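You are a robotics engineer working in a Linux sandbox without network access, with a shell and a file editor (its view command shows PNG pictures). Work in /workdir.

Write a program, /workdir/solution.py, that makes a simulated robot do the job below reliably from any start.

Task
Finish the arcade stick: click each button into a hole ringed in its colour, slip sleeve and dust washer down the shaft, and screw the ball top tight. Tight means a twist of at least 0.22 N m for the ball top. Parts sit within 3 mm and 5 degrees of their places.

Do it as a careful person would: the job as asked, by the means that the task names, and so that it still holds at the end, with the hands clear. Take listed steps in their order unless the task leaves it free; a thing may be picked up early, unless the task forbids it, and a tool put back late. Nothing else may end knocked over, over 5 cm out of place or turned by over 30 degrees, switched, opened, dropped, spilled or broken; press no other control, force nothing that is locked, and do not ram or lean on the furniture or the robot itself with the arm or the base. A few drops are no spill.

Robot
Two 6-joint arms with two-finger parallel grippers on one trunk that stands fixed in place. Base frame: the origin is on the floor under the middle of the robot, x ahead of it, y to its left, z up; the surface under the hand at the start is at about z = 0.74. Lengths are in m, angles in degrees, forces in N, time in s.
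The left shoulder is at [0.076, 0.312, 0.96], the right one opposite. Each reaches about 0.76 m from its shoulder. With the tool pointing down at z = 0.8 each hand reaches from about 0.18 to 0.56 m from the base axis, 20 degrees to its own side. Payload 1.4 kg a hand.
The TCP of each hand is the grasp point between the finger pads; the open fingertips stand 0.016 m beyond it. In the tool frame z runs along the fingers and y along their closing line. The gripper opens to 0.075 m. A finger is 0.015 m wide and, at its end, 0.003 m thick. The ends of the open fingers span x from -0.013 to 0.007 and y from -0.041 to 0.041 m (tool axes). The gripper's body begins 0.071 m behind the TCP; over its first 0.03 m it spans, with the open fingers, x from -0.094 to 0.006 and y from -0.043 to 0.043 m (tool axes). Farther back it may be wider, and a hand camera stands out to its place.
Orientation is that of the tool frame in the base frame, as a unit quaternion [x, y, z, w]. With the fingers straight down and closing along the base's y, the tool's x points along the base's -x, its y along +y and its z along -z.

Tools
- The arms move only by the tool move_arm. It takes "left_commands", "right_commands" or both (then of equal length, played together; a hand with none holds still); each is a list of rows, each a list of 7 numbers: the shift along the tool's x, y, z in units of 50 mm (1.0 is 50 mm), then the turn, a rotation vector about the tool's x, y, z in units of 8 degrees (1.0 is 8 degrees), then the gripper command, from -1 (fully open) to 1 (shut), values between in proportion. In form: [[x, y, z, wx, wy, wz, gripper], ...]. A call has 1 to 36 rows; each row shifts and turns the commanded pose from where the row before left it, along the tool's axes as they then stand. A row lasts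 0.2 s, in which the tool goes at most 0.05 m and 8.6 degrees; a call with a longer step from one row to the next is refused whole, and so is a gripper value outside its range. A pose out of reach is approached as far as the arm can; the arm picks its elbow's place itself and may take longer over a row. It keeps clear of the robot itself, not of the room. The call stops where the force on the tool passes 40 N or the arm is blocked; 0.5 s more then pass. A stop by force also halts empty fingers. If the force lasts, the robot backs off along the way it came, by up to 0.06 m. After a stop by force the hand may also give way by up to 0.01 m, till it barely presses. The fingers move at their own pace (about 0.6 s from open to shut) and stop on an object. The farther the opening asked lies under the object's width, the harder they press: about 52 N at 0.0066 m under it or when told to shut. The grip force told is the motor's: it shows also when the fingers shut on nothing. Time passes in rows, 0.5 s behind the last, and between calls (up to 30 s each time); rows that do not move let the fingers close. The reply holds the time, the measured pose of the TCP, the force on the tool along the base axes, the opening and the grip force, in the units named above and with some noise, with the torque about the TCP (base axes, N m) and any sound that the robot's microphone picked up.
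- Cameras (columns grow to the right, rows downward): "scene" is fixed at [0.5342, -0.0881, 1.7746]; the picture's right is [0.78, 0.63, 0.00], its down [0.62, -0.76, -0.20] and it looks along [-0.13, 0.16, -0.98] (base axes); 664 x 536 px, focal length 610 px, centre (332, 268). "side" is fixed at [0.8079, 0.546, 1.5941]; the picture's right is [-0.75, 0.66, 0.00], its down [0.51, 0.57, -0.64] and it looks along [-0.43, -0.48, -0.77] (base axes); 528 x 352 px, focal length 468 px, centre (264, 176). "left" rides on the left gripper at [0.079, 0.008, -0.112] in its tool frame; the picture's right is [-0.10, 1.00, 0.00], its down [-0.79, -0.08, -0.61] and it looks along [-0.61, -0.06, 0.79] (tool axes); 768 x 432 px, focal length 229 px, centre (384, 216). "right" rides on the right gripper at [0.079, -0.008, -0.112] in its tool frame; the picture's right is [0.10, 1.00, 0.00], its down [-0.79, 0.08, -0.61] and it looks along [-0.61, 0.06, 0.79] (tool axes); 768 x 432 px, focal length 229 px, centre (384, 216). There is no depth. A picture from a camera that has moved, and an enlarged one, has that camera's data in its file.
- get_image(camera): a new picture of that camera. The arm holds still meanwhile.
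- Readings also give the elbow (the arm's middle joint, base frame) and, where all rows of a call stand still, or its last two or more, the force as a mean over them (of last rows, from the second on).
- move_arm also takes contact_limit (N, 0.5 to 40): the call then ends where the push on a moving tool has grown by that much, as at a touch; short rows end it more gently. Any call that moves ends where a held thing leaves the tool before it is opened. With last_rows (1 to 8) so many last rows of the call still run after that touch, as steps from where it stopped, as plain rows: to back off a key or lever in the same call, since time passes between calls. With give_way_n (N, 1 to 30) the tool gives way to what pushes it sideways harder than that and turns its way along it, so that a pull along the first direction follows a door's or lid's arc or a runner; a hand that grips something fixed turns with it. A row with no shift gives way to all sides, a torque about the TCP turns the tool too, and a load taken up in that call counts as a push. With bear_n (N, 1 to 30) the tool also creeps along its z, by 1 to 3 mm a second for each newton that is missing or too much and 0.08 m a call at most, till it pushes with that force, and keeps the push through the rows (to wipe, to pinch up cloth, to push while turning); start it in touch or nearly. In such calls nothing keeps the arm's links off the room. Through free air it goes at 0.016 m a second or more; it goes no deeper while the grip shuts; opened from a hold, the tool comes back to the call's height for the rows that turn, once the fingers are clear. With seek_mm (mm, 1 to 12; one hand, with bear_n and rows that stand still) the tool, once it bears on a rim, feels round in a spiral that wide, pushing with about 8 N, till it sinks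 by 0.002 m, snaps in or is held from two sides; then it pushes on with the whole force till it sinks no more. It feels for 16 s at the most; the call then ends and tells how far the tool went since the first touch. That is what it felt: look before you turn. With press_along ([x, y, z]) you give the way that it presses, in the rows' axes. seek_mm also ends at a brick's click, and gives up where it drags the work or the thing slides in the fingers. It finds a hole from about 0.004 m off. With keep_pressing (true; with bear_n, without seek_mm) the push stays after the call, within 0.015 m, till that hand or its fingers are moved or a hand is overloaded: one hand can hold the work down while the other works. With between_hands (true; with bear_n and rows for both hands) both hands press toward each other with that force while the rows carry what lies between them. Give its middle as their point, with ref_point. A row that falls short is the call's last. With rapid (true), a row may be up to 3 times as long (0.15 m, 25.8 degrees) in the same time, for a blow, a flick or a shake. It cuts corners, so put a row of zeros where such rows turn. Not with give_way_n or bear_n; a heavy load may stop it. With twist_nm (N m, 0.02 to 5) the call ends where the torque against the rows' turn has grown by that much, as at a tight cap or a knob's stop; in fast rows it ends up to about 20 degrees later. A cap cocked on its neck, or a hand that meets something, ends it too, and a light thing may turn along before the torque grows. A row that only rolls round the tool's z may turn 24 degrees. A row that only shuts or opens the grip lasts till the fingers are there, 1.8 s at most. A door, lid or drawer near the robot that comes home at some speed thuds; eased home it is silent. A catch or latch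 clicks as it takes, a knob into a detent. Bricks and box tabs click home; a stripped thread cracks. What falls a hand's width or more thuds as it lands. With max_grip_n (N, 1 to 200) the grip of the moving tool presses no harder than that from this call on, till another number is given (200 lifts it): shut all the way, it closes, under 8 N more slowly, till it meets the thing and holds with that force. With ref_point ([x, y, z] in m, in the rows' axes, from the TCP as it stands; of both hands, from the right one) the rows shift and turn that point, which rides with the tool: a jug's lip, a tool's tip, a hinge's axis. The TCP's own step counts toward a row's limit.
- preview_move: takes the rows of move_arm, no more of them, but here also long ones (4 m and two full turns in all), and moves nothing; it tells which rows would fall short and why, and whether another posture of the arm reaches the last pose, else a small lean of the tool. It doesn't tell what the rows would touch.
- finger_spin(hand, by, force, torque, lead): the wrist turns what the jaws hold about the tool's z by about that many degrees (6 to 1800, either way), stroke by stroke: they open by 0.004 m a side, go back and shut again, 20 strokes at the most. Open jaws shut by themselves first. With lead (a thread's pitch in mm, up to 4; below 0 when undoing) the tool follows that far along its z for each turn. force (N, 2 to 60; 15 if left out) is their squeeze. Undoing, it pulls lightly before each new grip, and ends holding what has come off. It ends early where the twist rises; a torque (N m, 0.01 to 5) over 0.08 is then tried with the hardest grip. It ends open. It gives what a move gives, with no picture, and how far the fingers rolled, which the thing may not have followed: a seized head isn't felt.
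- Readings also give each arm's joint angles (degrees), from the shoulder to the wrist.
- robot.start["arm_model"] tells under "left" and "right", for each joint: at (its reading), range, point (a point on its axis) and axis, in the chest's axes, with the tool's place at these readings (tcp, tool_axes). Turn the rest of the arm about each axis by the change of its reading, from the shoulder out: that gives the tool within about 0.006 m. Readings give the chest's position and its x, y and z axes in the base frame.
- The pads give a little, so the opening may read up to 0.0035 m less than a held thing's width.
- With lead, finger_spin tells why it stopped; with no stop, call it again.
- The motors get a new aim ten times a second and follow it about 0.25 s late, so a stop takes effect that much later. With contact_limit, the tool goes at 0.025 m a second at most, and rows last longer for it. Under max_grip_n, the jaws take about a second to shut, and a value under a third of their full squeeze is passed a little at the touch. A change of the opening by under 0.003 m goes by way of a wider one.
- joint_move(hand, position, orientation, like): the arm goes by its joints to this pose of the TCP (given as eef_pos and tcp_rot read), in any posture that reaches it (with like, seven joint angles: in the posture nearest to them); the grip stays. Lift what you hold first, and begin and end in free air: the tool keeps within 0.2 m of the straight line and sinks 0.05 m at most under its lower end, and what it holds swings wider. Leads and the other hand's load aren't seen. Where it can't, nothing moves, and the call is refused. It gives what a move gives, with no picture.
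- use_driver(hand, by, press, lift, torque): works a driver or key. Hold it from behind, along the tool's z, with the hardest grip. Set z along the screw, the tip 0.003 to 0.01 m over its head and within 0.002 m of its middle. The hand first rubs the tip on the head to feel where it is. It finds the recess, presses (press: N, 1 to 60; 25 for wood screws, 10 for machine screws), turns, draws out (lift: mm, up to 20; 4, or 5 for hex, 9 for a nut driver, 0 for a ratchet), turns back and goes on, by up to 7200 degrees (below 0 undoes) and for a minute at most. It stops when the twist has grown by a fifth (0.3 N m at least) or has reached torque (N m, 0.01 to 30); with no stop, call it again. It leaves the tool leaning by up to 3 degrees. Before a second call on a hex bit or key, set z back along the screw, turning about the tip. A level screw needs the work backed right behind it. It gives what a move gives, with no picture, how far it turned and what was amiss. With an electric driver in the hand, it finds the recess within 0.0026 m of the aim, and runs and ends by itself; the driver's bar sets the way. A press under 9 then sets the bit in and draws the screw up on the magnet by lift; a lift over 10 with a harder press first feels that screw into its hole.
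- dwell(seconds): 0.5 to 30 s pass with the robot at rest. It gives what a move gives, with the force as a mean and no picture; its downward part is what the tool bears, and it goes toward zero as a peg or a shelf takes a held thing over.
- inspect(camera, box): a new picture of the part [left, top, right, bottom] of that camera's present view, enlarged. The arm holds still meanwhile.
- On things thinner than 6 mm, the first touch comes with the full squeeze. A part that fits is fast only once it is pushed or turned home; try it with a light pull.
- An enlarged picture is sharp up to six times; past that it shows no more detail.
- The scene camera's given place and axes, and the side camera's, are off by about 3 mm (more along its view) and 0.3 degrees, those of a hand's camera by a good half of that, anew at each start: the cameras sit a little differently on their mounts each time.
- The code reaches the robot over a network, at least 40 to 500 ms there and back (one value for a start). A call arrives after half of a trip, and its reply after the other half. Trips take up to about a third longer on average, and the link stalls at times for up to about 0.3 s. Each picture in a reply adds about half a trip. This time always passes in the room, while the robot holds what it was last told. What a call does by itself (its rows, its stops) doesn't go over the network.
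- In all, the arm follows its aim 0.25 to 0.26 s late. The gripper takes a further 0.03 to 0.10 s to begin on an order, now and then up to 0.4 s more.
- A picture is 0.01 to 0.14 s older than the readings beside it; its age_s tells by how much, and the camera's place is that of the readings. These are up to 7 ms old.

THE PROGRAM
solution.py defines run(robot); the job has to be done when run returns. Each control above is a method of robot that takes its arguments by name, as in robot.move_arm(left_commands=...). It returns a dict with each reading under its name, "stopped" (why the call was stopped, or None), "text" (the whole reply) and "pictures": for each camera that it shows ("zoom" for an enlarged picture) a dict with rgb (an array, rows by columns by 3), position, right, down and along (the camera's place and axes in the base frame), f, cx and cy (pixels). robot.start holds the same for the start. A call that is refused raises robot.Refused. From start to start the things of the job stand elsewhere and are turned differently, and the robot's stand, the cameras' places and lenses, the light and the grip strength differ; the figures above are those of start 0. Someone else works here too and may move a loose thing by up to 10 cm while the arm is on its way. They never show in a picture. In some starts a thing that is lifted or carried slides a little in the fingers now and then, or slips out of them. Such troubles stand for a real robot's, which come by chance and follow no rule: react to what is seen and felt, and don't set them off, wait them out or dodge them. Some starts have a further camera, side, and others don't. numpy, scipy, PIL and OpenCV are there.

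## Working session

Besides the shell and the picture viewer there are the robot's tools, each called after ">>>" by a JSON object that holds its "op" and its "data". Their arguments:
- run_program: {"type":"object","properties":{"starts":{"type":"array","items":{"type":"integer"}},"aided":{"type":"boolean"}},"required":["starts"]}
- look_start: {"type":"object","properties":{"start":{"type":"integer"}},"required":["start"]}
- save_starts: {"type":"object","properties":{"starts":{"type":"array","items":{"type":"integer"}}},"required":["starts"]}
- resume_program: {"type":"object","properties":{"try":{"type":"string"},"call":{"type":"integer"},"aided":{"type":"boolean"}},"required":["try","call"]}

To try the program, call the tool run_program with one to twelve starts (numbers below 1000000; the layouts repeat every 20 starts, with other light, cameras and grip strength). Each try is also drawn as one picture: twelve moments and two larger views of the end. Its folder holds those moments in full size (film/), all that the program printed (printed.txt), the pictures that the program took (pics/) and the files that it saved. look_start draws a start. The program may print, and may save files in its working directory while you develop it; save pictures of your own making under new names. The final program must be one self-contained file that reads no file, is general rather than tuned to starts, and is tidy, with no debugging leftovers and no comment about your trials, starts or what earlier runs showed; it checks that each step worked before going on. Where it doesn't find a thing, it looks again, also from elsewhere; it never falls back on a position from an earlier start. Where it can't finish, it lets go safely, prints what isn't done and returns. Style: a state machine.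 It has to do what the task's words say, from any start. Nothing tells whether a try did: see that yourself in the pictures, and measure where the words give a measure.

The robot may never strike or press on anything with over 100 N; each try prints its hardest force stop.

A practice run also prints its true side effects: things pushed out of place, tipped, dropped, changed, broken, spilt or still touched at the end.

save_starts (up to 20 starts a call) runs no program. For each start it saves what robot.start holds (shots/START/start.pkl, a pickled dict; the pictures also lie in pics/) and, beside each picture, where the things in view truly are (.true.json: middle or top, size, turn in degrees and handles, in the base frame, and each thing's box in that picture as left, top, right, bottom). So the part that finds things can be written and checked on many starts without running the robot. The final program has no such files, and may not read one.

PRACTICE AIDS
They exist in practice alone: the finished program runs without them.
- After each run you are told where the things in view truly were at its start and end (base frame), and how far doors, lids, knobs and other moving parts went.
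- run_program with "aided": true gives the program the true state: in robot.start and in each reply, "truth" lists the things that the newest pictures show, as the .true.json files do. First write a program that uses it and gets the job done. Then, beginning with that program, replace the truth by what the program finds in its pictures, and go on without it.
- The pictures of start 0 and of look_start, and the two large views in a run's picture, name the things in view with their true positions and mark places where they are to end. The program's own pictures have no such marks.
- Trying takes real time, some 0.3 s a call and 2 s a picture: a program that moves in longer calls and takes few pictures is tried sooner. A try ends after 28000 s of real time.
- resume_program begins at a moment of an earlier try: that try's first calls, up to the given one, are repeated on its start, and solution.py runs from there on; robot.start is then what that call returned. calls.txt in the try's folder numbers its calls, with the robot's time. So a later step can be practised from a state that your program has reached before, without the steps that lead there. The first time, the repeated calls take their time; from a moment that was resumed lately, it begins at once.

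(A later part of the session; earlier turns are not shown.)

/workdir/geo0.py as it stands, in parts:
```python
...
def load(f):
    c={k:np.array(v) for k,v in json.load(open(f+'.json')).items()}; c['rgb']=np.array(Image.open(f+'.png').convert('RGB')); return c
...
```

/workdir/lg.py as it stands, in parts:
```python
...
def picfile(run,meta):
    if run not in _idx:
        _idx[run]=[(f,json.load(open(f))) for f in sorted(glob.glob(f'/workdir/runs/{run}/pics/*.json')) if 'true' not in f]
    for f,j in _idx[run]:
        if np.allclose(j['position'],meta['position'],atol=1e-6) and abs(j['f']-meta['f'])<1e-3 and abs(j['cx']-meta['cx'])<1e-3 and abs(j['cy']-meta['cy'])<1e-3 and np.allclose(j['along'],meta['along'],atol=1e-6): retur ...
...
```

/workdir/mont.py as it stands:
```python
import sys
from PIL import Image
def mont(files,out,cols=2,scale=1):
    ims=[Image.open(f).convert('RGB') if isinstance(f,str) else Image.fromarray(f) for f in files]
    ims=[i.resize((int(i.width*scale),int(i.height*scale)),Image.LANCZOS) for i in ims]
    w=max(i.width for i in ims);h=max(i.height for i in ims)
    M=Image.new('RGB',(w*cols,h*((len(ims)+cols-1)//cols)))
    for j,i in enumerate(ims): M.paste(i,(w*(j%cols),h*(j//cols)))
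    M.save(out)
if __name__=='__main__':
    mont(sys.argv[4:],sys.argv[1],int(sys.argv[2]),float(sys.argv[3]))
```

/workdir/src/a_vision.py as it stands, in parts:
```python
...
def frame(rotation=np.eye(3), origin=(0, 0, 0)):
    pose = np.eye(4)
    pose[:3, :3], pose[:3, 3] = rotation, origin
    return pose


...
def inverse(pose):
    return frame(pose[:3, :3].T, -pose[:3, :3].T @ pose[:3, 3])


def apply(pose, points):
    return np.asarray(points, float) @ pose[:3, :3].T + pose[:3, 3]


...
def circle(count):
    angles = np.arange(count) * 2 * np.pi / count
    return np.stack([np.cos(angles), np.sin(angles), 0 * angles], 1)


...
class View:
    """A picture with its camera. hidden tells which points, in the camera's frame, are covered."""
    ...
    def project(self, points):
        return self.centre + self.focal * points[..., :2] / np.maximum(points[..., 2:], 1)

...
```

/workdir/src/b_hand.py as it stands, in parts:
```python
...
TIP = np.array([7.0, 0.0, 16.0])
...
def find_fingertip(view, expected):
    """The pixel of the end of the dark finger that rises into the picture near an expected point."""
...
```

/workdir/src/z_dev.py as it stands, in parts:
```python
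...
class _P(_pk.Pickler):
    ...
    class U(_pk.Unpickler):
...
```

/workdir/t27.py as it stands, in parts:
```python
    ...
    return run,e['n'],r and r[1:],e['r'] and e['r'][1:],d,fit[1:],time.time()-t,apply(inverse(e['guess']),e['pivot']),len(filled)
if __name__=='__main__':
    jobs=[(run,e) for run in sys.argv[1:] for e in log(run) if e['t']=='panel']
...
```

View /workdir/runs/015_start49/film.png

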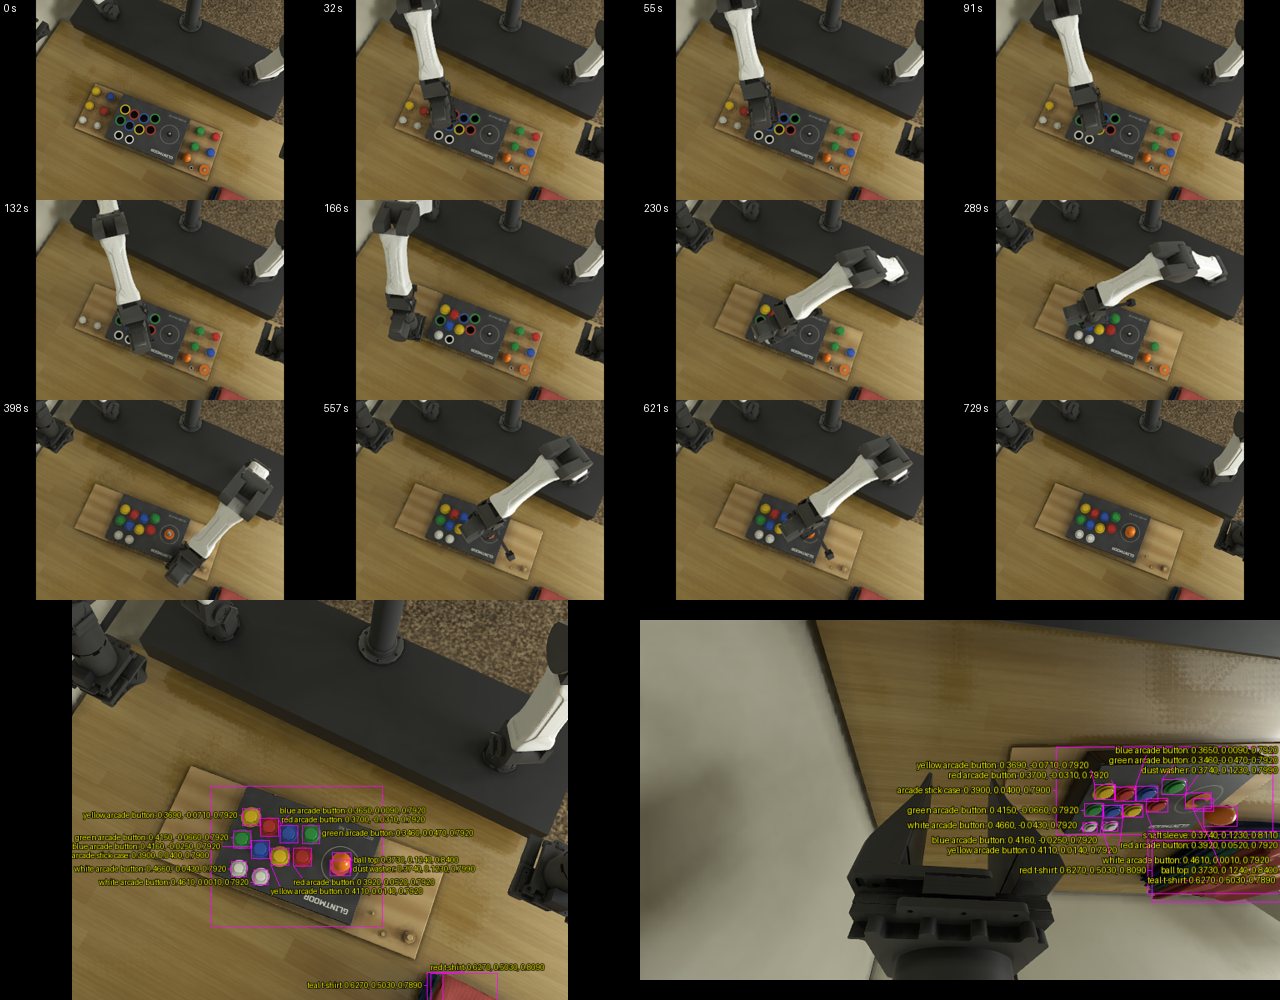

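```bash
cd /workdir && grep -h 'calib' runs/01[2-5]*/printed.txt | sort | uniq -c | sort -k3,3 | awk '{print $1,$3,$4,$5,$6,$7}' | paste - - - ; ls runs/015_start46/pics | head -40; sed -n 1,30p runs/015_start46/calls.txt | cut -c1-150
```

```text
1 left True (-0.8 2.1 2.4)	1 left True (-0.9 -1.1 2.2)	1 left True (-1.0 1.1 -0.9)
1 left True (-1.2 1.9 -2.8)	1 left True (-1.6 1.4 -2.5)	1 left True (-2.9 0.8 0.3)
1 left True (-3.0 0.8 0.6)	1 left True (-3.2 0.0 4.3)	1 left True (-3.3 1.9 -1.6)
1 left True (-4.3 -0.8 0.9)	1 left True (-5.3 1.1 4.2)	1 left True (0.1 1.0 -0.5)
1 left True (0.3 1.0 -0.9)	1 left True (0.8 -0.6 -3.2)	1 left True (0.9 1.1 -2.6)
1 left True (1.0 1.6 -0.6)	1 left True (1.4 1.0 -1.8)	1 left True (1.4 1.7 -0.7)
1 left True (2.2 -0.2 -2.5)	1 left True (2.8 0.5 -2.4)	2 left True (-1.5 0.6 -1.1)
2 left True (0.9 1.6 -0.4)	28 left False (0.0 0.0 0.0)	1 right True (-0.1 -1.0 -3.3)
1 right True (-0.8 -0.3 -1.9)	1 right True (-1.3 0.3 -1.6)	1 right True (-1.8 -0.8 -4.4)
1 right True (-1.8 0.5 -3.0)	1 right True (-2.1 -0.7 -3.0)	1 right True (-2.7 -1.4 -4.6)
1 right True (0.2 -2.1 -5.0)	1 right True (0.4 -0.9 -5.2)	1 right True (0.7 1.8 -3.9)
1 right True (0.9 -0.7 -2.6)	1 right True (1.1 -0.5 -6.4)	1 right True (1.5 -0.1 -5.3)
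1 right True (1.7 2.7 -5.3)	1 right True (2.3 0.2 -3.0)	1 right True (4.0 -0.9 -5.0)
9 right False (0.0 0.0 0.0)		
000_left.json
000_left.png
000_right.json
000_right.png
000_scene.json
000_scene.png
000_side.json
000_side.png
004_scene.json
004_scene.png
005_zoom.json
005_zoom.png
006_zoom.json
006_zoom.png
007_zoom.json
007_zoom.png
009_left.json
009_left.png
011_zoom.json
011_zoom.png
014_zoom.json
014_zoom.png
016_left.json
016_left.png
018_zoom.json
018_zoom.png
020_zoom.json
020_zoom.png
023_left.json
023_left.png
025_zoom.json
025_zoom.png
027_zoom.json
027_zoom.png
032_scene.json
032_scene.png
033_zoom.json
033_zoom.png
034_zoom.json
034_zoom.png
1 2.6 s move_arm
2 5.3 s move_arm
3 5.5 s get_image
4 5.9 s inspect
5 6.2 s inspect
6 6.5 s inspect
7 8.7 s move_arm
8 8.8 s get_image
9 9.8 s move_arm
10 10.0 s inspect
11 11.4 s move_arm
12 11.6 s inspect
13 12.8 s move_arm
14 13.0 s get_image
15 14.4 s move_arm
16 14.5 s inspect
17 15.9 s move_arm
18 16.1 s inspect
19 17.5 s move_arm
20 17.7 s get_image
21 19.1 s move_arm
22 19.2 s inspect
23 20.6 s move_arm
24 20.8 s inspect
25 22.0 s move_arm
26 22.9 s move_arm
27 24.4 s move_arm
28 24.6 s get_image
29 25.0 s inspect
30 25.3 s inspect
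```

```bash
cd /workdir && cat > t28.py <<'EOF'
from lg import *
import re
# gather the calibration pictures of all runs
def pics(run):
    L=[l for l in open(f'runs/{run}/printed.txt')]
    calls=[l.split()[-1] for l in open(f'runs/{run}/calls.txt')]
    files=sorted(f for f in glob.glob(f'runs/{run}/pics/*.json') if 'true' not in f and not f.split('/')[-1].startswith('000'))
    pc=[i+1 for i,c in enumerate(calls) if c in('get_image','inspect')]
    assert len(pc)==len(files),(len(pc),len(files))
    F=dict(zip(pc,files)); out=[]
    for i,l in enumerate(L):
        if 'calib' in l:
            side=l.split()[1]; ent=[]
            for m in L[i-2:i]:
                n=int(m.split()[0][1:]); w=float(m.split(' w ')[1].split()[0]); ent.append((F[n+1],w))
            out.append((run,side,l.split()[2],ent))
    return out
def view(f):
    m=json.load(open(f)); m['rgb']=np.array(Image.open(f[:-5]+'.png').convert('RGB')); return View(m)
def mount(side):
    s=1 if side=='left' else -1
    ax=np.array([[-.10*s,1,0],[-.79,-.08*s,-.61],[-.61,-.06*s,.79]]).T
    return frame(Rotation.from_matrix(ax).as_matrix(),[79,8*s,-112])
ALL=[c for r in sorted(glob.glob('runs/01[2-9]*')+glob.glob('runs/02*')) for c in pics(r[5:])]
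if __name__=='__main__':
    T=[]
    for run,side,ok,ent in ALL:
        if ok=='True': continue
        row=[]
        for f,w in ent:
            v=view(f); im=v.rgb.astype(np.uint8).copy()
            for s in(-1,1):
                p=apply(inverse(mount(side)),TIP+(0,s*(w/2+1.7),0)); q=find_fingertip(v,p); e=v.project(p); r=9*v.focal/p[2]
                cv2.rectangle(im,tuple((e-r).astype(int)),tuple((e+r).astype(int)),(0,255,255),1)
                if q is not None: cv2.circle(im,tuple(q.astype(int)),3,(255,0,255),-1)
            cv2.putText(im,run[-7:]+side,(150,130),0,0.9,(255,255,0),2)
            row.append(im[100:330,140:630])
        T.append((run,side,np.hstack(row)))
    seen=set(); U=[]
    for r,s,t in T:
        if sum(1 for x in U if x[0]==(r,s))<1+(r[-2:]=='46'): U.append(((r,s),t))
    print(len(T),len(U))
    mont([t for _,t in U[:16]],'v.png',2,0.8)
EOF
python t28.py
```

```text
37 31
```

View /workdir/v.png

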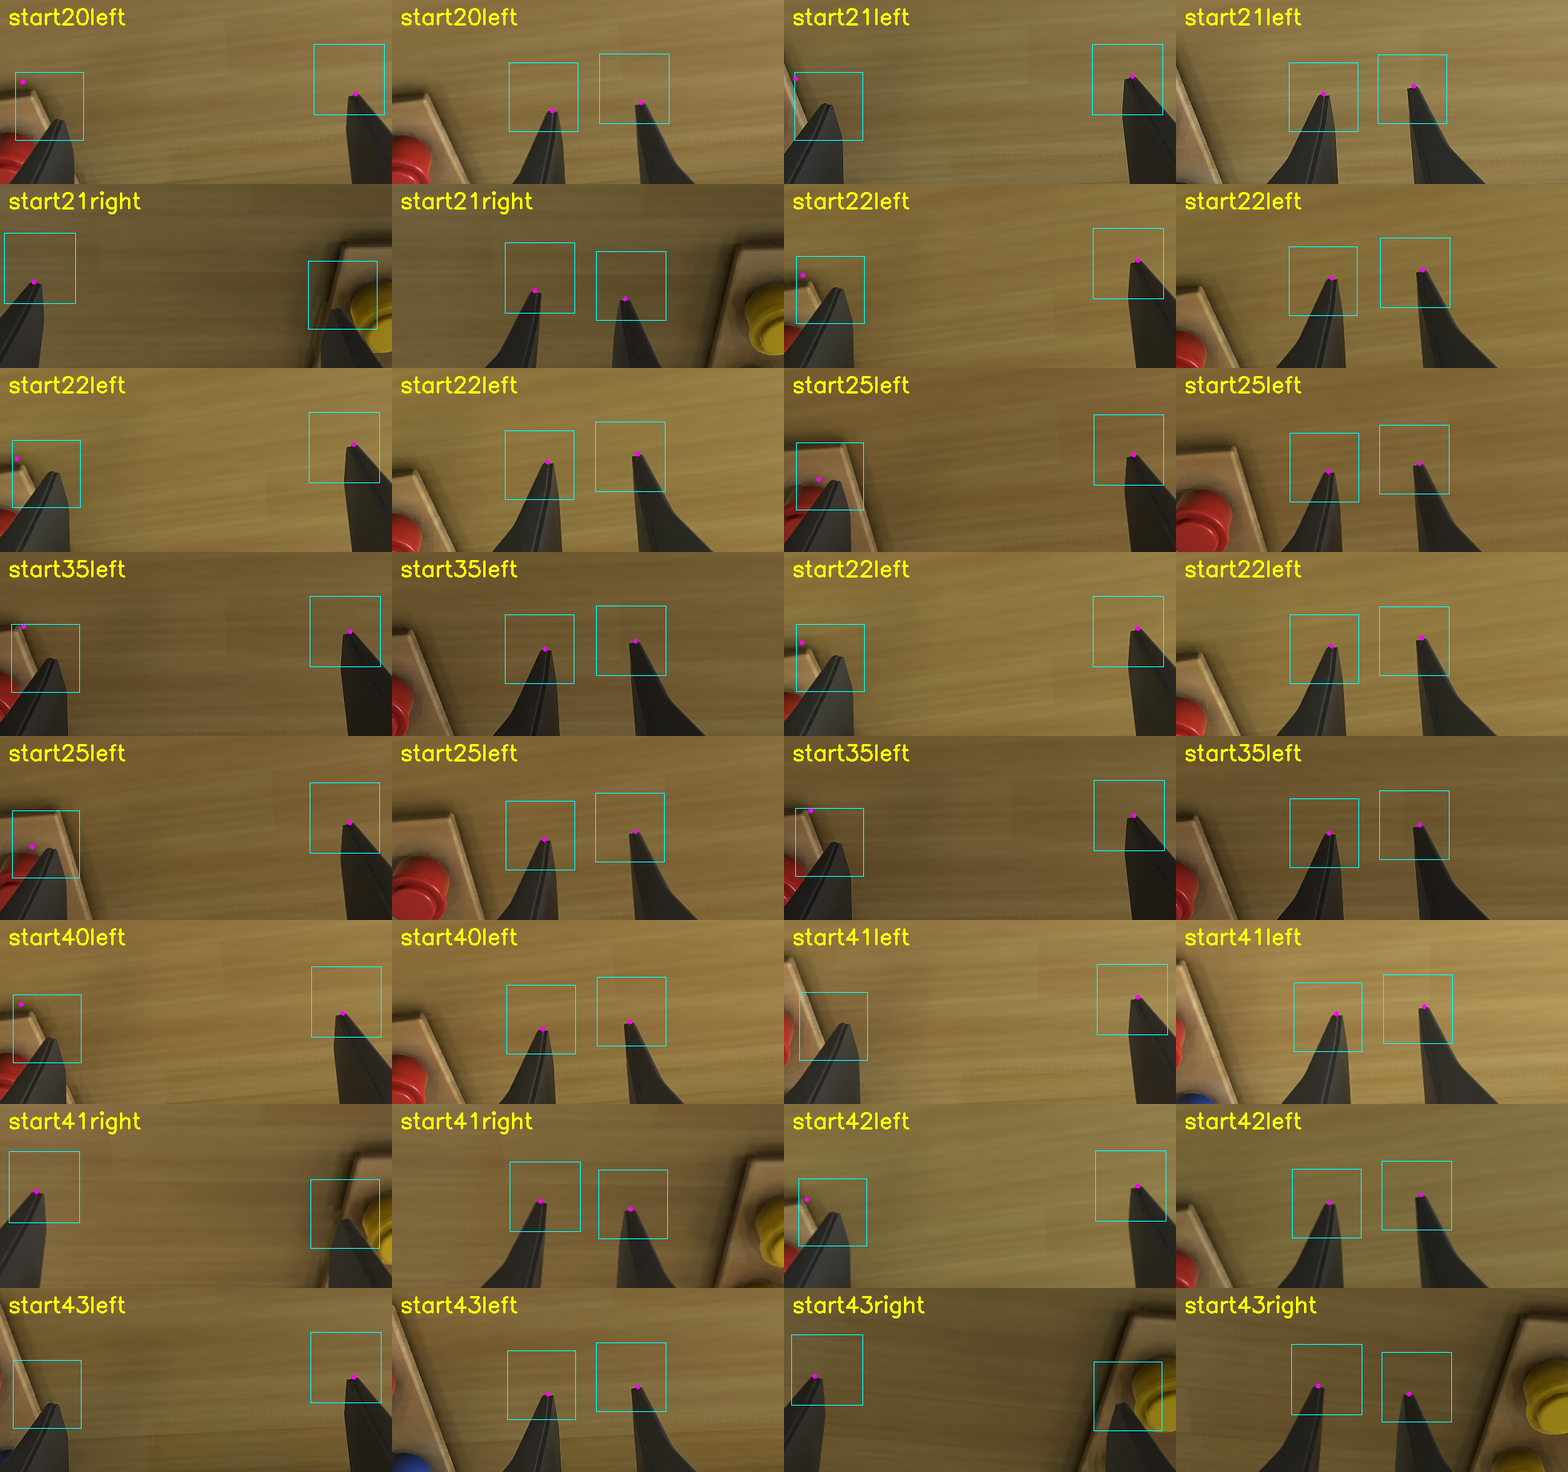

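```bash
cd /workdir && cat > t29.py <<'EOF'
from t28 import *
T=[]
for run,side,ok,ent in ALL:
    S=[]
    for f,w in ent:
        v=view(f)
        for s in(-1,1):
            tip=TIP+(0,s*(w/2+1.7),0); S.append((v,tip,find_fingertip(v,apply(inverse(mount(side)),tip))))
    if any(x[2] is None for x in S): r=None
    else: r=least_squares(lambda o: np.concatenate([v.project(apply(inverse(mount(side)),t+o))-p for v,t,p in S]),np.zeros(3))
    if ok=='True' or run.endswith('46'): print(run,side,ok,r and (r.x,r.fun.round(1)), '%.0f'%S[0][0].focal)
    if run.endswith('46') and len(T)<6:
        for v,t,p in S[::2]: T.append(v.rgb.astype(np.uint8)[100:330,140:630])
mont(T,'v.png',2,1.3)
EOF
python t29.py | tail -32
```

```text
015_start40 right True (array([ 1.23, -0.87, -0.75]), array([ 0.3, -0.5, -0.1,  0.5, -0.5, -0.2,  0.3,  0.2])) 704
015_start41 left True (array([-0.8 ,  1.97,  2.61]), array([ 0.1,  0.4, -0.2, -0.3, -0.3,  0. ,  0.4, -0.2])) 698
015_start41 right True (array([ 1.13, -1.07, -4.4 ]), array([ 0.2, -0.1, -0. , -0.1, -0.4,  0.2,  0.3, -0.1])) 702
015_start42 right True (array([ 2.14,  2.4 , -3.83]), array([ 0.3,  0. , -0.2, -0. , -0.9, -0.1,  0.8,  0.1])) 702
015_start42 left True (array([ 1.46,  1.15, -2.5 ]), array([-0.1,  0.8,  0. , -0.7,  0.6,  0.1, -0.4, -0.2])) 696
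015_start43 left True (array([-1.46,  1.49, -2.39]), array([-0. ,  0.6, -0.2, -0.3, -0.1, -0. ,  0.3, -0.2])) 698
015_start43 right True (array([ 0.05, -2.25, -3.62]), array([ 0.3, -0.5, -0. ,  0.6, -0.5, -0.2,  0.3,  0.1])) 704
015_start44 left True (array([-0.84,  1.19, -0.56]), array([ 0.2,  0.4, -0.1, -0.2, -0.3,  0.1,  0.3, -0.2])) 699
015_start44 right True (array([-1.3 ,  0.45, -0.03]), array([ 0. ,  0.4,  0.1, -0.2, -0.1,  0.1, -0. , -0.2])) 707
015_start45 right True (array([-0.  , -0.8 , -1.21]), array([ 0.1, -0.5, -0.3,  0.5, -0.4, -0. ,  0.6,  0.1])) 702
015_start45 left True (array([-1.27,  2.39, -2.83]), array([ 0.2,  0.4, -0.3, -0.4, -0.6,  0.1,  0.8, -0.1])) 698
015_start46 left False (array([ 5.25, -1.36, -7.81]), array([ 14.9,  27.2,   7.2,  -9.9, -17.1,  -7.8,  -4.9,  -8.9])) 698
015_start46 left False (array([ 5.99, -1.52, -9.78]), array([ 16.1,  21.7,   8.9,  -8.4, -18.6,  -6. ,  -6.2,  -6.8])) 698
015_start46 left False (array([-5.35,  0.33,  7.06]), array([-3.4, -0.5, -2.5,  0.5,  3.9, -0.4,  1.9,  0.4])) 698
015_start46 left False (array([ 5.02, -1.27, -7.48]), array([ 13.9,  26.6,   7. ,  -9.7, -15.5,  -7.8,  -5.3,  -8.5])) 698
015_start46 left False (array([  5.91,  -1.46, -10.42]), array([ 15.3,  16.2,   8.8,  -6.4, -18.4,  -4.2,  -5.6,  -5.2])) 698
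015_start46 left False (array([-5.52,  0.43,  7.34]), array([-4.1, -0.5, -2.8,  0.6,  5.2, -0.4,  1.7,  0.3])) 698
015_start46 left False (array([ 5.04, -1.34, -7.51]), array([ 14.5,  26.3,   7. ,  -9.7, -16.7,  -7.7,  -4.7,  -8.4])) 698
015_start46 left False (array([ 6.19, -1.46, -9.61]), array([ 16.1,  26.3,   8.4,  -9.7, -18.5,  -7.4,  -5.9,  -8.5])) 698
015_start46 left True (array([-3.74,  0.04,  4.32]), array([-1.1, -0.2, -0.7,  0.2,  1.4, -0.3,  0.4,  0.2])) 698
015_start46 right False None 707
015_start46 right True (array([-2.05, -1.29, -2.45]), array([ 0. , -0.3,  0.1,  0.3,  0.1,  0.1, -0.2, -0. ])) 707
015_start47 left True (array([-1.2 , -0.66,  2.34]), array([ 0.1,  0.5, -0.2, -0.5, -0.2,  0.3,  0.3, -0.3])) 702
015_start47 right True (array([-1.92, -0.54, -0.55]), array([ 0.2, -0.4, -0.2,  0.4, -0.4, -0.2,  0.4,  0.2])) 707
015_start48 left True (array([ 1.57,  1.41, -1.72]), array([-0. ,  0.6, -0.1, -0.4,  0.1,  0. ,  0. , -0.1])) 698
015_start48 right True (array([-0.77, -0.13, -0.34]), array([-0. , -0.4,  0.1,  0.4,  0.3, -0.1, -0.4,  0.1])) 704
015_start49 right True (array([-1.33,  0.8 , -1.28]), array([ 0.3, -0.3, -0.1,  0.4, -0.6, -0.3,  0.4,  0.1])) 702
015_start49 left True (array([ 3.04,  1.39, -2.47]), array([ 0. ,  0.2, -0.2, -0.3, -0.2,  0.1,  0.3,  0. ])) 698
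015_start50 right True (array([ 1.48, -0.29, -3.95]), array([ 0.2, -0.3,  0. ,  0.2, -0.3, -0.1,  0.1,  0.2])) 704
015_start50 left True (array([-5.16,  1.51,  4.51]), array([ 0.1,  0.6, -0.2, -0.4, -0.4,  0. ,  0.5, -0.2])) 699
015_start51 right True (array([ 3.65, -0.95, -3.41]), array([ 0.2,  0.3, -0.1, -0.2, -0.7, -0.1,  0.5, -0.1])) 702
015_start51 left True (array([ 1.12,  1.3 , -0.73]), array([ 0.2,  0.5, -0.5, -0.3, -0.8,  0. ,  1.1, -0.2])) 699
```

View /workdir/v.png

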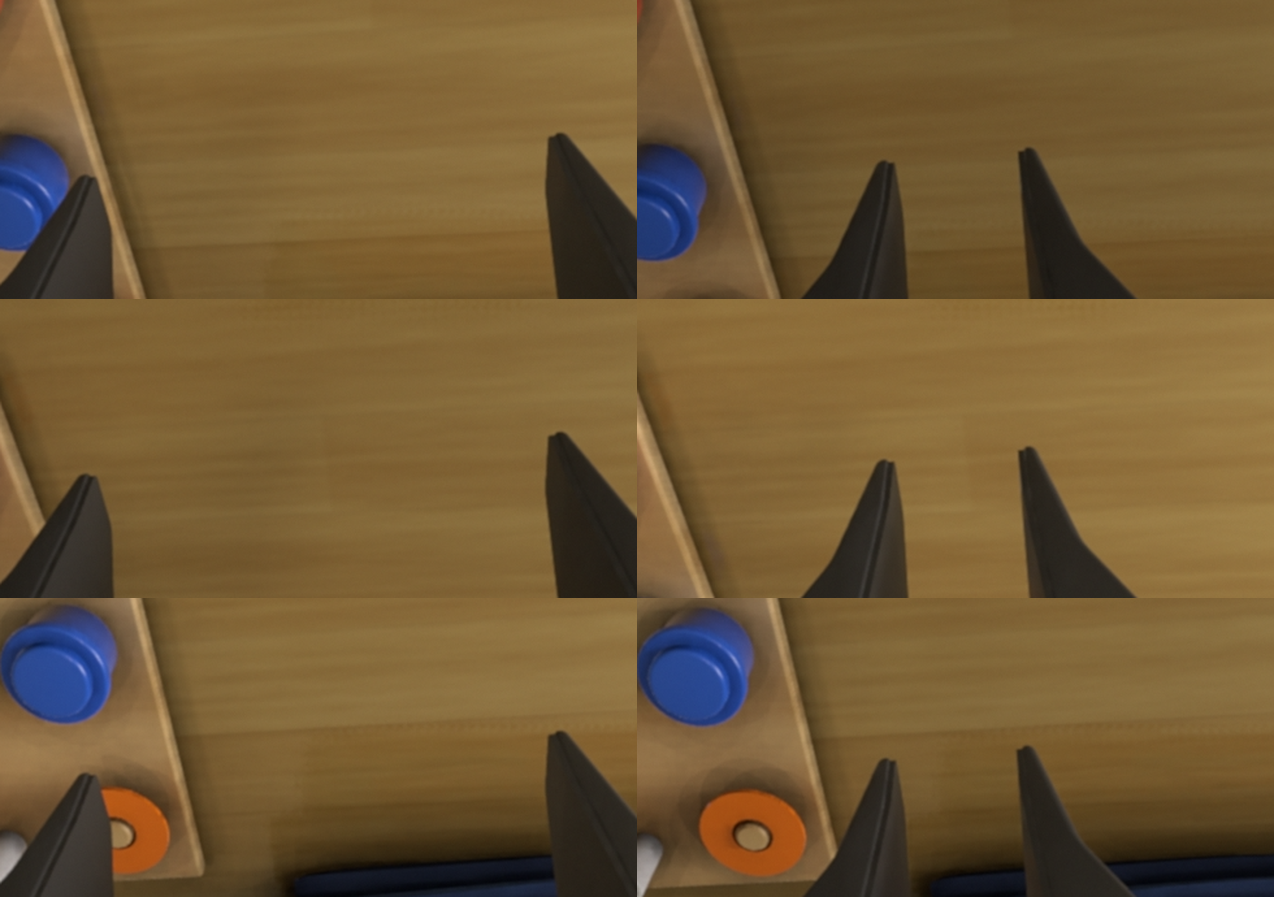

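```bash
cd /workdir && awk '/== .* line_up ball/{f=1} f' runs/015_start49/printed.txt | grep -v '^$' | cut -c1-190 | sed -n '1,62p;120,200p'
```

```text
== #439 line_up ball top left (-6.0 85.0) lean 10 swing 0 tries 0
    #440 pnp 194 1.00 jump(1.5 4.2 -1.6) 0.8 FOOT(0.1 4.2 43.4)(-0.2 -0.9)
  #441 406s l at(-4.8 85.2 69.9) lag(-1.3 0.1 -1.4) 0.8 F(3.0 -1.5 -0.2) Tz 0.01 w 34.0 elb 101  
    #442 pnp 196 1.00 jump(0.2 -0.0 0.0) 0.1 FOOT(1.2 0.7 44.2)(-0.2 -0.3)
  #443 407s l at(-3.8 83.8 64.6) lag(0.5 -0.6 0.2) 0.9 F(-0.7 1.0 0.8) Tz -0.01 w 34.0 elb 101  
    #444 pnp 195 1.00 jump(0.2 0.3 0.1) 0.1 FOOT(2.2 -0.4 39.3)(-0.5 -0.1)
  #445 408s l at(-6.2 85.3 60.8) lag(-0.0 0.2 -1.2) 0.7 F(0.4 0.7 0.0) Tz 0.00 w 34.0 elb 102  
    #446 pnp 190 0.99 jump(-0.0 0.0 -0.2) 0.0 FOOT(-0.4 0.9 35.0)(-0.3 -0.2)
  #447 409s l at(-6.3 84.8 61.1) lag(-0.5 0.5 -2.0) 0.7 F(-1.3 0.6 -0.9) Tz -0.02 w 34.0 elb 102  
    #448 pnp 191 0.99 jump(-0.1 -0.1 0.1) 0.0 FOOT(-0.4 0.4 35.6)(-0.3 -0.2)
    #449 fit ball top 0.91 tool(2.3 -0.1 10.0) ax(-10.4 -0.3) moved(0.0 0.0 -0.0)
== #449 insert ball top left (-6.0 85.0) lean 10 swing 0 tries 0
  #450 411s l at(-5.5 84.4 57.9) lag(-0.0 0.5 -0.1) 0.7 F(0.4 0.7 0.2) Tz -0.02 w 34.0 elb 102  
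    #451 pnp 191 1.00 jump(-0.3 0.0 0.3) 0.1 FOOT(0.3 -0.1 32.4)(-0.3 -0.2)
== #451 screw ball top left (-6.0 85.0) lean 10 swing 0 tries 0
  #452 414s l at(4.9 101.5 56.7) lag(11.3 17.1 3.2) 11.1 F(-1.5 2.0 0.0) Tz 0.05 w 14.3 elb 102 stopped in row 12 (left hand): the held thing left the tool; the commanded pose is now the mea
  #453 420s l at(14.6 78.5 57.4) lag(20.1 -7.1 4.9) 4.6 F(2.6 0.6 -0.5) Tz 0.06 w 0.0 elb 102  
  #454 421s l at(30.9 65.5 62.6) lag(36.4 -20.1 10.1) 9.2 F(5.5 -1.6 -1.7) Tz -0.04 w 45.3 elb 101  
    #455 pnp 186 0.93 jump(4.0 3.6 -1.3) 0.5
    #456 fit ball top 0.97 tool(-9.0 -45.1 9.2) ax(-8.4 9.0) moved(0.0 0.1 -0.8)
    placed 30.5 -> 31.129532242218417
  #457 427s l at(16.3 94.8 58.1) lag(22.8 10.5 3.4) 5.7 F(4.1 3.0 1.6) Tz -0.11 w 45.8 elb 102  
  #458 429s l at(-6.9 87.9 55.5) lag(-0.5 3.5 0.8) 0.7 F(3.5 1.5 1.7) Tz 0.04 w 33.2 elb 103  
  #459 435s l at(-4.3 83.9 54.9) lag(1.2 -1.7 2.2) 0.8 F(3.0 -1.7 1.3) Tz 0.10 w 33.2 elb 103  
  #460 436s l at(-4.3 83.8 54.4) lag(1.3 -1.8 1.7) 0.7 F(0.5 -0.3 0.3) Tz 0.01 w 46.5 elb 103  
    #461 pnp 181 0.84 jump(-2.4 0.8 1.3) 0.7
  #462 442s l at(26.1 88.1 60.0) lag(32.5 3.7 5.4) 7.2 F(3.5 5.1 0.1) Tz -0.21 w 46.0 elb 102  
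  #463 445s l at(7.2 80.7 57.8) lag(13.6 -3.6 3.2) 3.3 F(-0.2 0.8 -1.5) Tz 0.03 w 0.0 elb 103  
  #464 451s l at(-0.3 67.6 57.7) lag(5.3 -18.1 5.1) 4.5 F(-1.1 -2.1 0.1) Tz 0.01 w 0.0 elb 103  
  #465 452s l at(16.2 53.8 62.5) lag(21.8 -31.8 9.9) 9.1 F(2.9 -2.6 -0.8) Tz 0.01 w 46.0 elb 102  
    #466 pnp 218 0.90 jump(1.1 -3.6 -1.5) 0.9
  #467 458s l at(-9.0 79.1 53.9) lag(-2.6 -5.3 -0.8) 1.4 F(-1.1 0.6 -0.3) Tz -0.10 w 46.3 elb 103  
  #468 460s l at(-11.4 81.4 53.0) lag(-5.0 -2.9 -1.7) 1.3 F(-0.6 0.5 0.2) Tz 0.01 w 33.2 elb 104  
  #469 465s l at(-2.1 87.1 52.5) lag(3.5 1.4 -0.2) 0.9 F(5.0 -1.0 0.6) Tz 0.07 w 33.2 elb 104  
  #470 466s l at(-4.5 84.4 52.5) lag(1.1 -1.2 -0.2) 0.6 F(0.3 -0.4 0.8) Tz 0.00 w 45.8 elb 104  
    #471 pnp 180 0.85 jump(-0.5 3.5 1.1) 0.8
    #472 fit ball top 1.00 tool(-1.1 0.2 8.3) ax(-9.6 0.0) moved(0.3 -0.0 0.6)
    placed 30.629532242218417 -> 29.848531843856776
  #473 473s l at(26.8 87.3 59.1) lag(33.2 2.9 5.7) 7.5 F(6.7 2.2 1.3) Tz -0.15 w 46.3 elb 103  
  #474 476s l at(8.4 81.8 57.3) lag(14.9 -2.6 3.9) 3.7 F(2.8 0.5 0.4) Tz 0.01 w 0.0 elb 103  
  #475 481s l at(1.3 67.2 56.7) lag(6.9 -18.4 5.3) 4.8 F(4.0 -3.5 1.8) Tz 0.03 w 0.0 elb 103  
  #476 482s l at(17.0 54.7 62.0) lag(22.6 -30.9 10.6) 9.1 F(2.9 -2.7 0.4) Tz -0.03 w 45.1 elb 103  
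    #477 pnp 218 0.91 jump(0.8 -3.5 -1.1) 0.8
  #478 488s l at(-9.1 78.7 52.5) lag(-2.7 -5.7 -0.9) 1.4 F(2.4 -0.4 -0.8) Tz -0.02 w 45.8 elb 104  
  #479 490s l at(-11.4 81.3 51.7) lag(-5.0 -3.1 -1.7) 1.2 F(1.3 -0.1 0.0) Tz 0.01 w 34.1 elb 104  
  #480 496s l at(-2.2 87.2 51.6) lag(3.3 1.6 0.2) 1.1 F(2.8 0.1 1.3) Tz 0.07 w 34.1 elb 104  
  #481 497s l at(-6.3 82.6 51.2) lag(-0.7 -3.0 -0.2) 0.6 F(0.8 0.6 -0.5) Tz 0.04 w 45.9 elb 104  
    #482 pnp 180 0.85 jump(-1.1 2.6 1.4) 0.7
  #483 503s l at(24.4 88.8 57.9) lag(30.8 4.4 4.5) 6.7 F(5.1 3.6 2.3) Tz -0.19 w 45.5 elb 103  
  #484 506s l at(9.2 83.9 55.8) lag(15.6 -0.5 2.4) 3.9 F(2.4 1.3 0.1) Tz 0.01 w 0.0 elb 103  
  #485 512s l at(2.3 68.2 56.2) lag(7.9 -17.4 4.8) 4.5 F(-1.4 -1.7 -0.5) Tz 0.02 w 0.0 elb 103  
  #486 513s l at(18.9 54.5 61.4) lag(24.5 -31.2 10.0) 9.5 F(2.3 -1.5 0.6) Tz 0.04 w 45.2 elb 103  
    #487 pnp 209 0.90 jump(1.8 -2.4 -1.4) 0.7
    #488 fit ball top 0.97 tool(12.0 -43.6 5.7) ax(-12.1 9.4) moved(0.1 0.1 -0.2)
    placed 29.348531843856776 -> 29.356662665676325
  #489 519s l at(-9.4 78.8 51.4) lag(-3.0 -5.6 -1.5) 1.4 F(-2.5 2.5 -0.6) Tz -0.06 w 45.5 elb 104  
  #490 521s l at(-11.4 81.3 51.1) lag(-5.0 -3.1 -1.8) 1.3 F(0.2 -0.4 -0.2) Tz -0.02 w 34.6 elb 104  
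  #491 527s l at(-2.0 87.5 51.0) lag(3.5 1.8 0.1) 1.1 F(2.3 1.3 2.4) Tz 0.03 w 34.6 elb 104  
  #492 528s l at(-6.1 83.9 50.9) lag(-0.6 -1.8 0.0) 0.6 F(-0.4 1.0 0.6) Tz 0.00 w 45.7 elb 104  
    #493 pnp 178 0.85 jump(-0.6 3.2 1.4) 0.7
  #494 534s l at(23.1 91.8 56.8) lag(29.5 7.4 3.9) 7.0 F(4.3 4.9 2.6) Tz -0.21 w 45.5 elb 103  
  #495 537s l at(11.3 89.3 55.3) lag(17.7 4.9 2.4) 4.4 F(3.2 2.5 0.1) Tz 0.02 w 0.0 elb 104  
  #550 700s l at(16.3 54.4 58.5) lag(21.9 -31.2 11.0) 9.3 F(4.8 -2.0 -0.2) Tz 0.02 w 46.1 elb 105  
    #551 pnp 215 0.90 jump(1.0 -3.9 -1.1) 0.8
    #552 fit ball top 0.98 tool(16.2 -41.8 6.7) ax(-12.4 9.2) moved(0.2 0.1 -0.0)
    placed 25.43030856766505 -> 25.22326823386021
  #553 706s l at(-12.4 77.8 47.8) lag(-6.0 -6.6 -0.9) 1.7 F(-1.7 1.6 0.0) Tz -0.03 w 46.0 elb 106  
  #554 708s l at(-12.8 80.4 47.6) lag(-6.3 -4.0 -1.1) 1.4 F(-1.2 -0.5 0.3) Tz 0.04 w 33.2 elb 106  
  #555 710s l at(-14.2 81.3 47.7) lag(-8.6 -4.3 1.0) 166.9 F(0.9 -0.2 -0.4) Tz -0.06 w 33.2 elb 106 stopped in row 3 (left hand): the torque grew by the amount asked; the commanded pose is n
  #556 711s l at(-14.1 81.4 47.6) lag(0.1 0.1 -0.1) 0.0 F(-0.5 0.3 -0.5) Tz -0.05 w 46.0 elb 106  
    #557 pnp 225 0.90 jump(2.1 -2.1 1.5) 0.8
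    #558 fit ball top 0.95 tool(-7.1 -0.1 9.9) ax(-9.2 -0.6) moved(-0.2 0.0 -0.3)
    placed 24.72326823386021 -> 25.164454598501578
== #558 tighten ball top left (-6.0 85.0) lean 10 swing 0 tries 0
  #559 714s l at(-6.0 86.4 49.7) lag(0.8 1.4 1.1) 1.1 F(-2.1 1.9 -0.1) Tz 0.04 w 46.0 elb 106  
  #560 715s l at(-6.1 84.7 49.2) lag(0.7 -0.3 0.6) 1.0 F(-0.6 1.6 0.0) Tz 0.05 w 33.3 elb 106  
  #561 716s l at(-5.9 84.8 49.3) lag(0.8 -0.3 0.7) 2.7 F(0.0 -1.9 0.5) Tz 0.33 w 33.3 elb 106  
  #562 717s l at(-5.6 85.1 49.2) lag(1.1 -0.1 0.6) 3.0 F(-0.8 -0.2 0.2) Tz 0.27 w 33.3 elb 106  
  #563 719s l at(-5.8 84.7 49.3) lag(0.9 -0.5 0.7) 3.0 F(-0.6 -0.7 -0.1) Tz 0.28 w 33.3 elb 106  
  #564 720s l at(-5.6 84.9 49.2) lag(1.0 -0.3 0.6) 3.5 F(-1.2 -1.0 -0.4) Tz 0.33 w 33.3 elb 105  
  #565 721s l at(-5.6 84.8 49.3) lag(1.1 -0.5 0.7) 3.6 F(-0.7 -1.7 0.6) Tz 0.39 w 33.3 elb 105  
  #566 723s l at(-5.5 84.9 49.3) lag(1.1 -0.4 0.7) 3.8 F(-1.5 -1.5 0.2) Tz 0.43 w 33.3 elb 105  
  #567 724s l at(-5.0 86.2 49.3) lag(1.6 0.9 0.7) 1.7 F(-0.9 0.8 -0.8) Tz 0.01 w 48.7 elb 105  
    #568 pnp 218 0.92 jump(-1.8 0.7 0.0) 0.6
    #569 fit ball top 0.94 tool(0.3 -1.8 8.8) ax(-9.9 -0.5) moved(0.0 0.1 -0.3)
    placed 25.0 -> 25.1989613067597
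== #569 plan ball top left (-6.0 85.0) lean 10 swing 0 tries 0
== #569 finish ball top left (-6.0 85.0) lean 10 swing 0 tries 0
  #570 726s l at(-7.0 87.3 49.8) lag(1.4 1.3 1.2) 1.2 F(-0.2 0.4 -0.5) Tz 0.03 w 60.3 elb 105  
  #571 729s l at(-101.9 402.1 160.9) lag(-4.6 -0.6 -1.1) 0.9 F(-1.9 -0.6 -1.2) Tz 0.01 w 60.3 elb 116  
== #571 report ball top left (-6.0 85.0) lean 10 swing 0 tries 0
The arcade stick is finished.
END calls 571 wall 926
```

```bash
cd /workdir && cat > st2.py <<'EOF'
import sys,re,glob,collections,numpy as np
for r in sorted(sum([glob.glob('runs/'+a+'*') for a in sys.argv[1:]],[])):
    cur=''; out=[]; t0=0; hdr=''
    for l in open(r+'/printed.txt'):
        if l.startswith('=='):
            cur=l.split()[2]
            if cur=='screw': hdr=' '.join(l.split()[8:10])
        m=re.match(r'  #(\d+) (\d+)s . at\(([^)]*)\) lag\(([^)]*)\) (\S+) F\(([^)]*)\) Tz (\S+) w (\S+) elb (\d+)(.*)',l)
        if m:
            t=int(m.group(2))
            if cur=='screw': out.append((t-t0,np.linalg.norm([float(x) for x in m.group(4).split()][:2]),float(m.group(8)),int(m.group(9)),'stopped' in m.group(10)))
            t0=t
    o=np.array(out)
    print(r[5:],hdr,'n',len(o),'elb',o[:,3].min(),'dt',np.percentile(o[:,0],[75,100]),'lag',np.percentile(o[:,1],[50,90,100]).round(1),'empty',(o[:,2]<20).sum(),'stops',o[:,4].sum())
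EOF
python st2.py 015; grep -A3 '== #451 screw' runs/015_start49/printed.txt | cut -c1-700
```

```text
015_start40 lean 10 n 51 elb 67.0 dt [6. 7.] lag [2.2 3.4 5.7] empty 0 stops 1.0
015_start41 lean 10 n 55 elb 83.0 dt [6. 6.] lag [ 6.7  7.7 41.3] empty 2 stops 2.0
015_start42 lean 13 n 51 elb 57.0 dt [6. 7.] lag [1.4 2.6 3.7] empty 0 stops 1.0
015_start43 lean 10 n 55 elb 92.0 dt [6. 7.] lag [ 6.1  7.4 40.7] empty 2 stops 2.0
015_start44 lean 10 n 51 elb 100.0 dt [6. 7.] lag [2.4 4.6 5.3] empty 0 stops 1.0
015_start45 lean 10 n 55 elb 86.0 dt [6. 7.] lag [ 7.2  9.9 36.3] empty 2 stops 2.0
015_start46 lean 10 n 51 elb 102.0 dt [6. 7.] lag [2.9 4.1 5.1] empty 0 stops 1.0
015_start47 lean 10 n 51 elb 90.0 dt [6. 7.] lag [4.6 7.1 7.8] empty 0 stops 1.0
015_start48 lean 10 n 51 elb 80.0 dt [6. 8.] lag [ 6.1  7.3 38. ] empty 2 stops 2.0
015_start49 lean 10 n 79 elb 101.0 dt [6. 7.] lag [14.1 38.1 41.6] empty 20 stops 2.0
015_start50 lean 10 n 55 elb 91.0 dt [6. 6.] lag [ 6.2  7.5 38.9] empty 2 stops 2.0
015_start51 lean 10 n 55 elb 78.0 dt [7. 9.] lag [ 6.2  9.2 39.9] empty 2 stops 2.0
== #451 screw ball top left (-6.0 85.0) lean 10 swing 0 tries 0
  #452 414s l at(4.9 101.5 56.7) lag(11.3 17.1 3.2) 11.1 F(-1.5 2.0 0.0) Tz 0.05 w 14.3 elb 102 stopped in row 12 (left hand): the held thing left the tool; the commanded pose is now the measured one ['stopped in row 12 (left hand): the held thing left the tool; the commanded pose is now the measured one']
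  #453 420s l at(14.6 78.5 57.4) lag(20.1 -7.1 4.9) 4.6 F(2.6 0.6 -0.5) Tz 0.06 w 0.0 elb 102  
  #454 421s l at(30.9 65.5 62.6) lag(36.4 -20.1 10.1) 9.2 F(5.5 -1.6 -1.7) Tz -0.04 w 45.3 elb 101  
```

```bash
cd /workdir && cat > st3.py <<'EOF'
import sys,re,glob,collections,numpy as np
np.set_printoptions(suppress=True,precision=1,linewidth=200)
for r in sorted(sum([glob.glob('runs/'+a+'*') for a in sys.argv[1:]],[])):
    cur=''; A=[];B=[]; last=None; notes=[]
    for l in open(r+'/printed.txt'):
        if l.startswith('=='): cur=l.split()[2]
        m=re.match(r'    #(\d+) fit (.*) (\S+) tool\(([^)]*)\) ax\(([^)]*)\) moved\(([^)]*)\)',l)
        if m:
            t,a,mv=[np.array([float(x) for x in m.group(i).split()]) for i in(4,5,6)]
            if cur in('carry','line_up','back_off'):
                e=np.r_[mv,a-last]; (A if cur=='carry' else B).append(e)
                if np.abs(e[:3]).max()>1.8 or np.abs(e[3:]).max()>(7 if cur=='carry' else 2.5): notes.append((cur,m.group(1),m.group(2),e))
            last=a
    print(r[5:],'carry',np.abs(A).max(0),'later',np.abs(B).max(0))
    for n in notes: print('     ',*n)
EOF
python st3.py 012 015
```

```text
012_start20 carry [1.4 0.3 1.2 1.8 1. ] later [0.4 0.1 0.9 0.8 0.2]
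012_start21 carry [0.8 0.3 0.6 0.5 3. ] later [0.2 0.1 0.2 1.1 0.3]
012_start22 carry [1.5 0.7 1.8 1.8 0.8] later [0.5 0.1 1.  7.1 2.5]
      line_up 318 blue button [ 0.  -0.  -0.   7.1  2.5]
012_start23 carry [0.5 0.2 0.7 0.5 0.7] later [0.2 0.  0.2 0.1 0.1]
015_start40 carry [1.1 0.3 1.6 2.4 3.6] later [0.4 0.  0.6 0.2 0.1]
015_start41 carry [1.2 0.2 2.  1.1 2.6] later [0.6 0.  0.9 1.6 0.3]
      carry 360 white button [ 1.1  0.2 -2.   0.5 -0.2]
015_start42 carry [1.5 0.3 1.2 5.6 1.6] later [0.2 0.1 0.5 0.2 0.8]
015_start43 carry [0.6 0.4 1.3 1.7 1.5] later [0.3 0.1 0.6 0.2 0.6]
015_start44 carry [0.7 0.2 0.8 1.8 1.4] later [0.2 0.  0.3 0.3 0.1]
015_start45 carry [0.8 0.2 0.9 1.4 1. ] later [0.7 0.  0.9 1.9 0.1]
015_start46 carry [1.4 0.2 1.6 3.6 1.4] later [0.6 0.1 1.2 0.6 0.2]
015_start47 carry [1.3 0.3 0.8 1.7 3.9] later [0.2 0.  0.5 0.1 0.1]
015_start48 carry [0.7 0.3 1.  0.6 1.4] later [0.4 0.  0.7 0.1 0.2]
015_start49 carry [1.  0.3 1.1 2.5 3.6] later [0.2 0.  0.3 0.1 0.1]
015_start50 carry [0.9 0.3 1.3 1.3 6.8] later [0.7 0.1 1.6 0.9 0.1]
015_start51 carry [1.1 0.2 0.8 0.4 0.9] later [0.1 0.  0.4 0.1 0.2]
```

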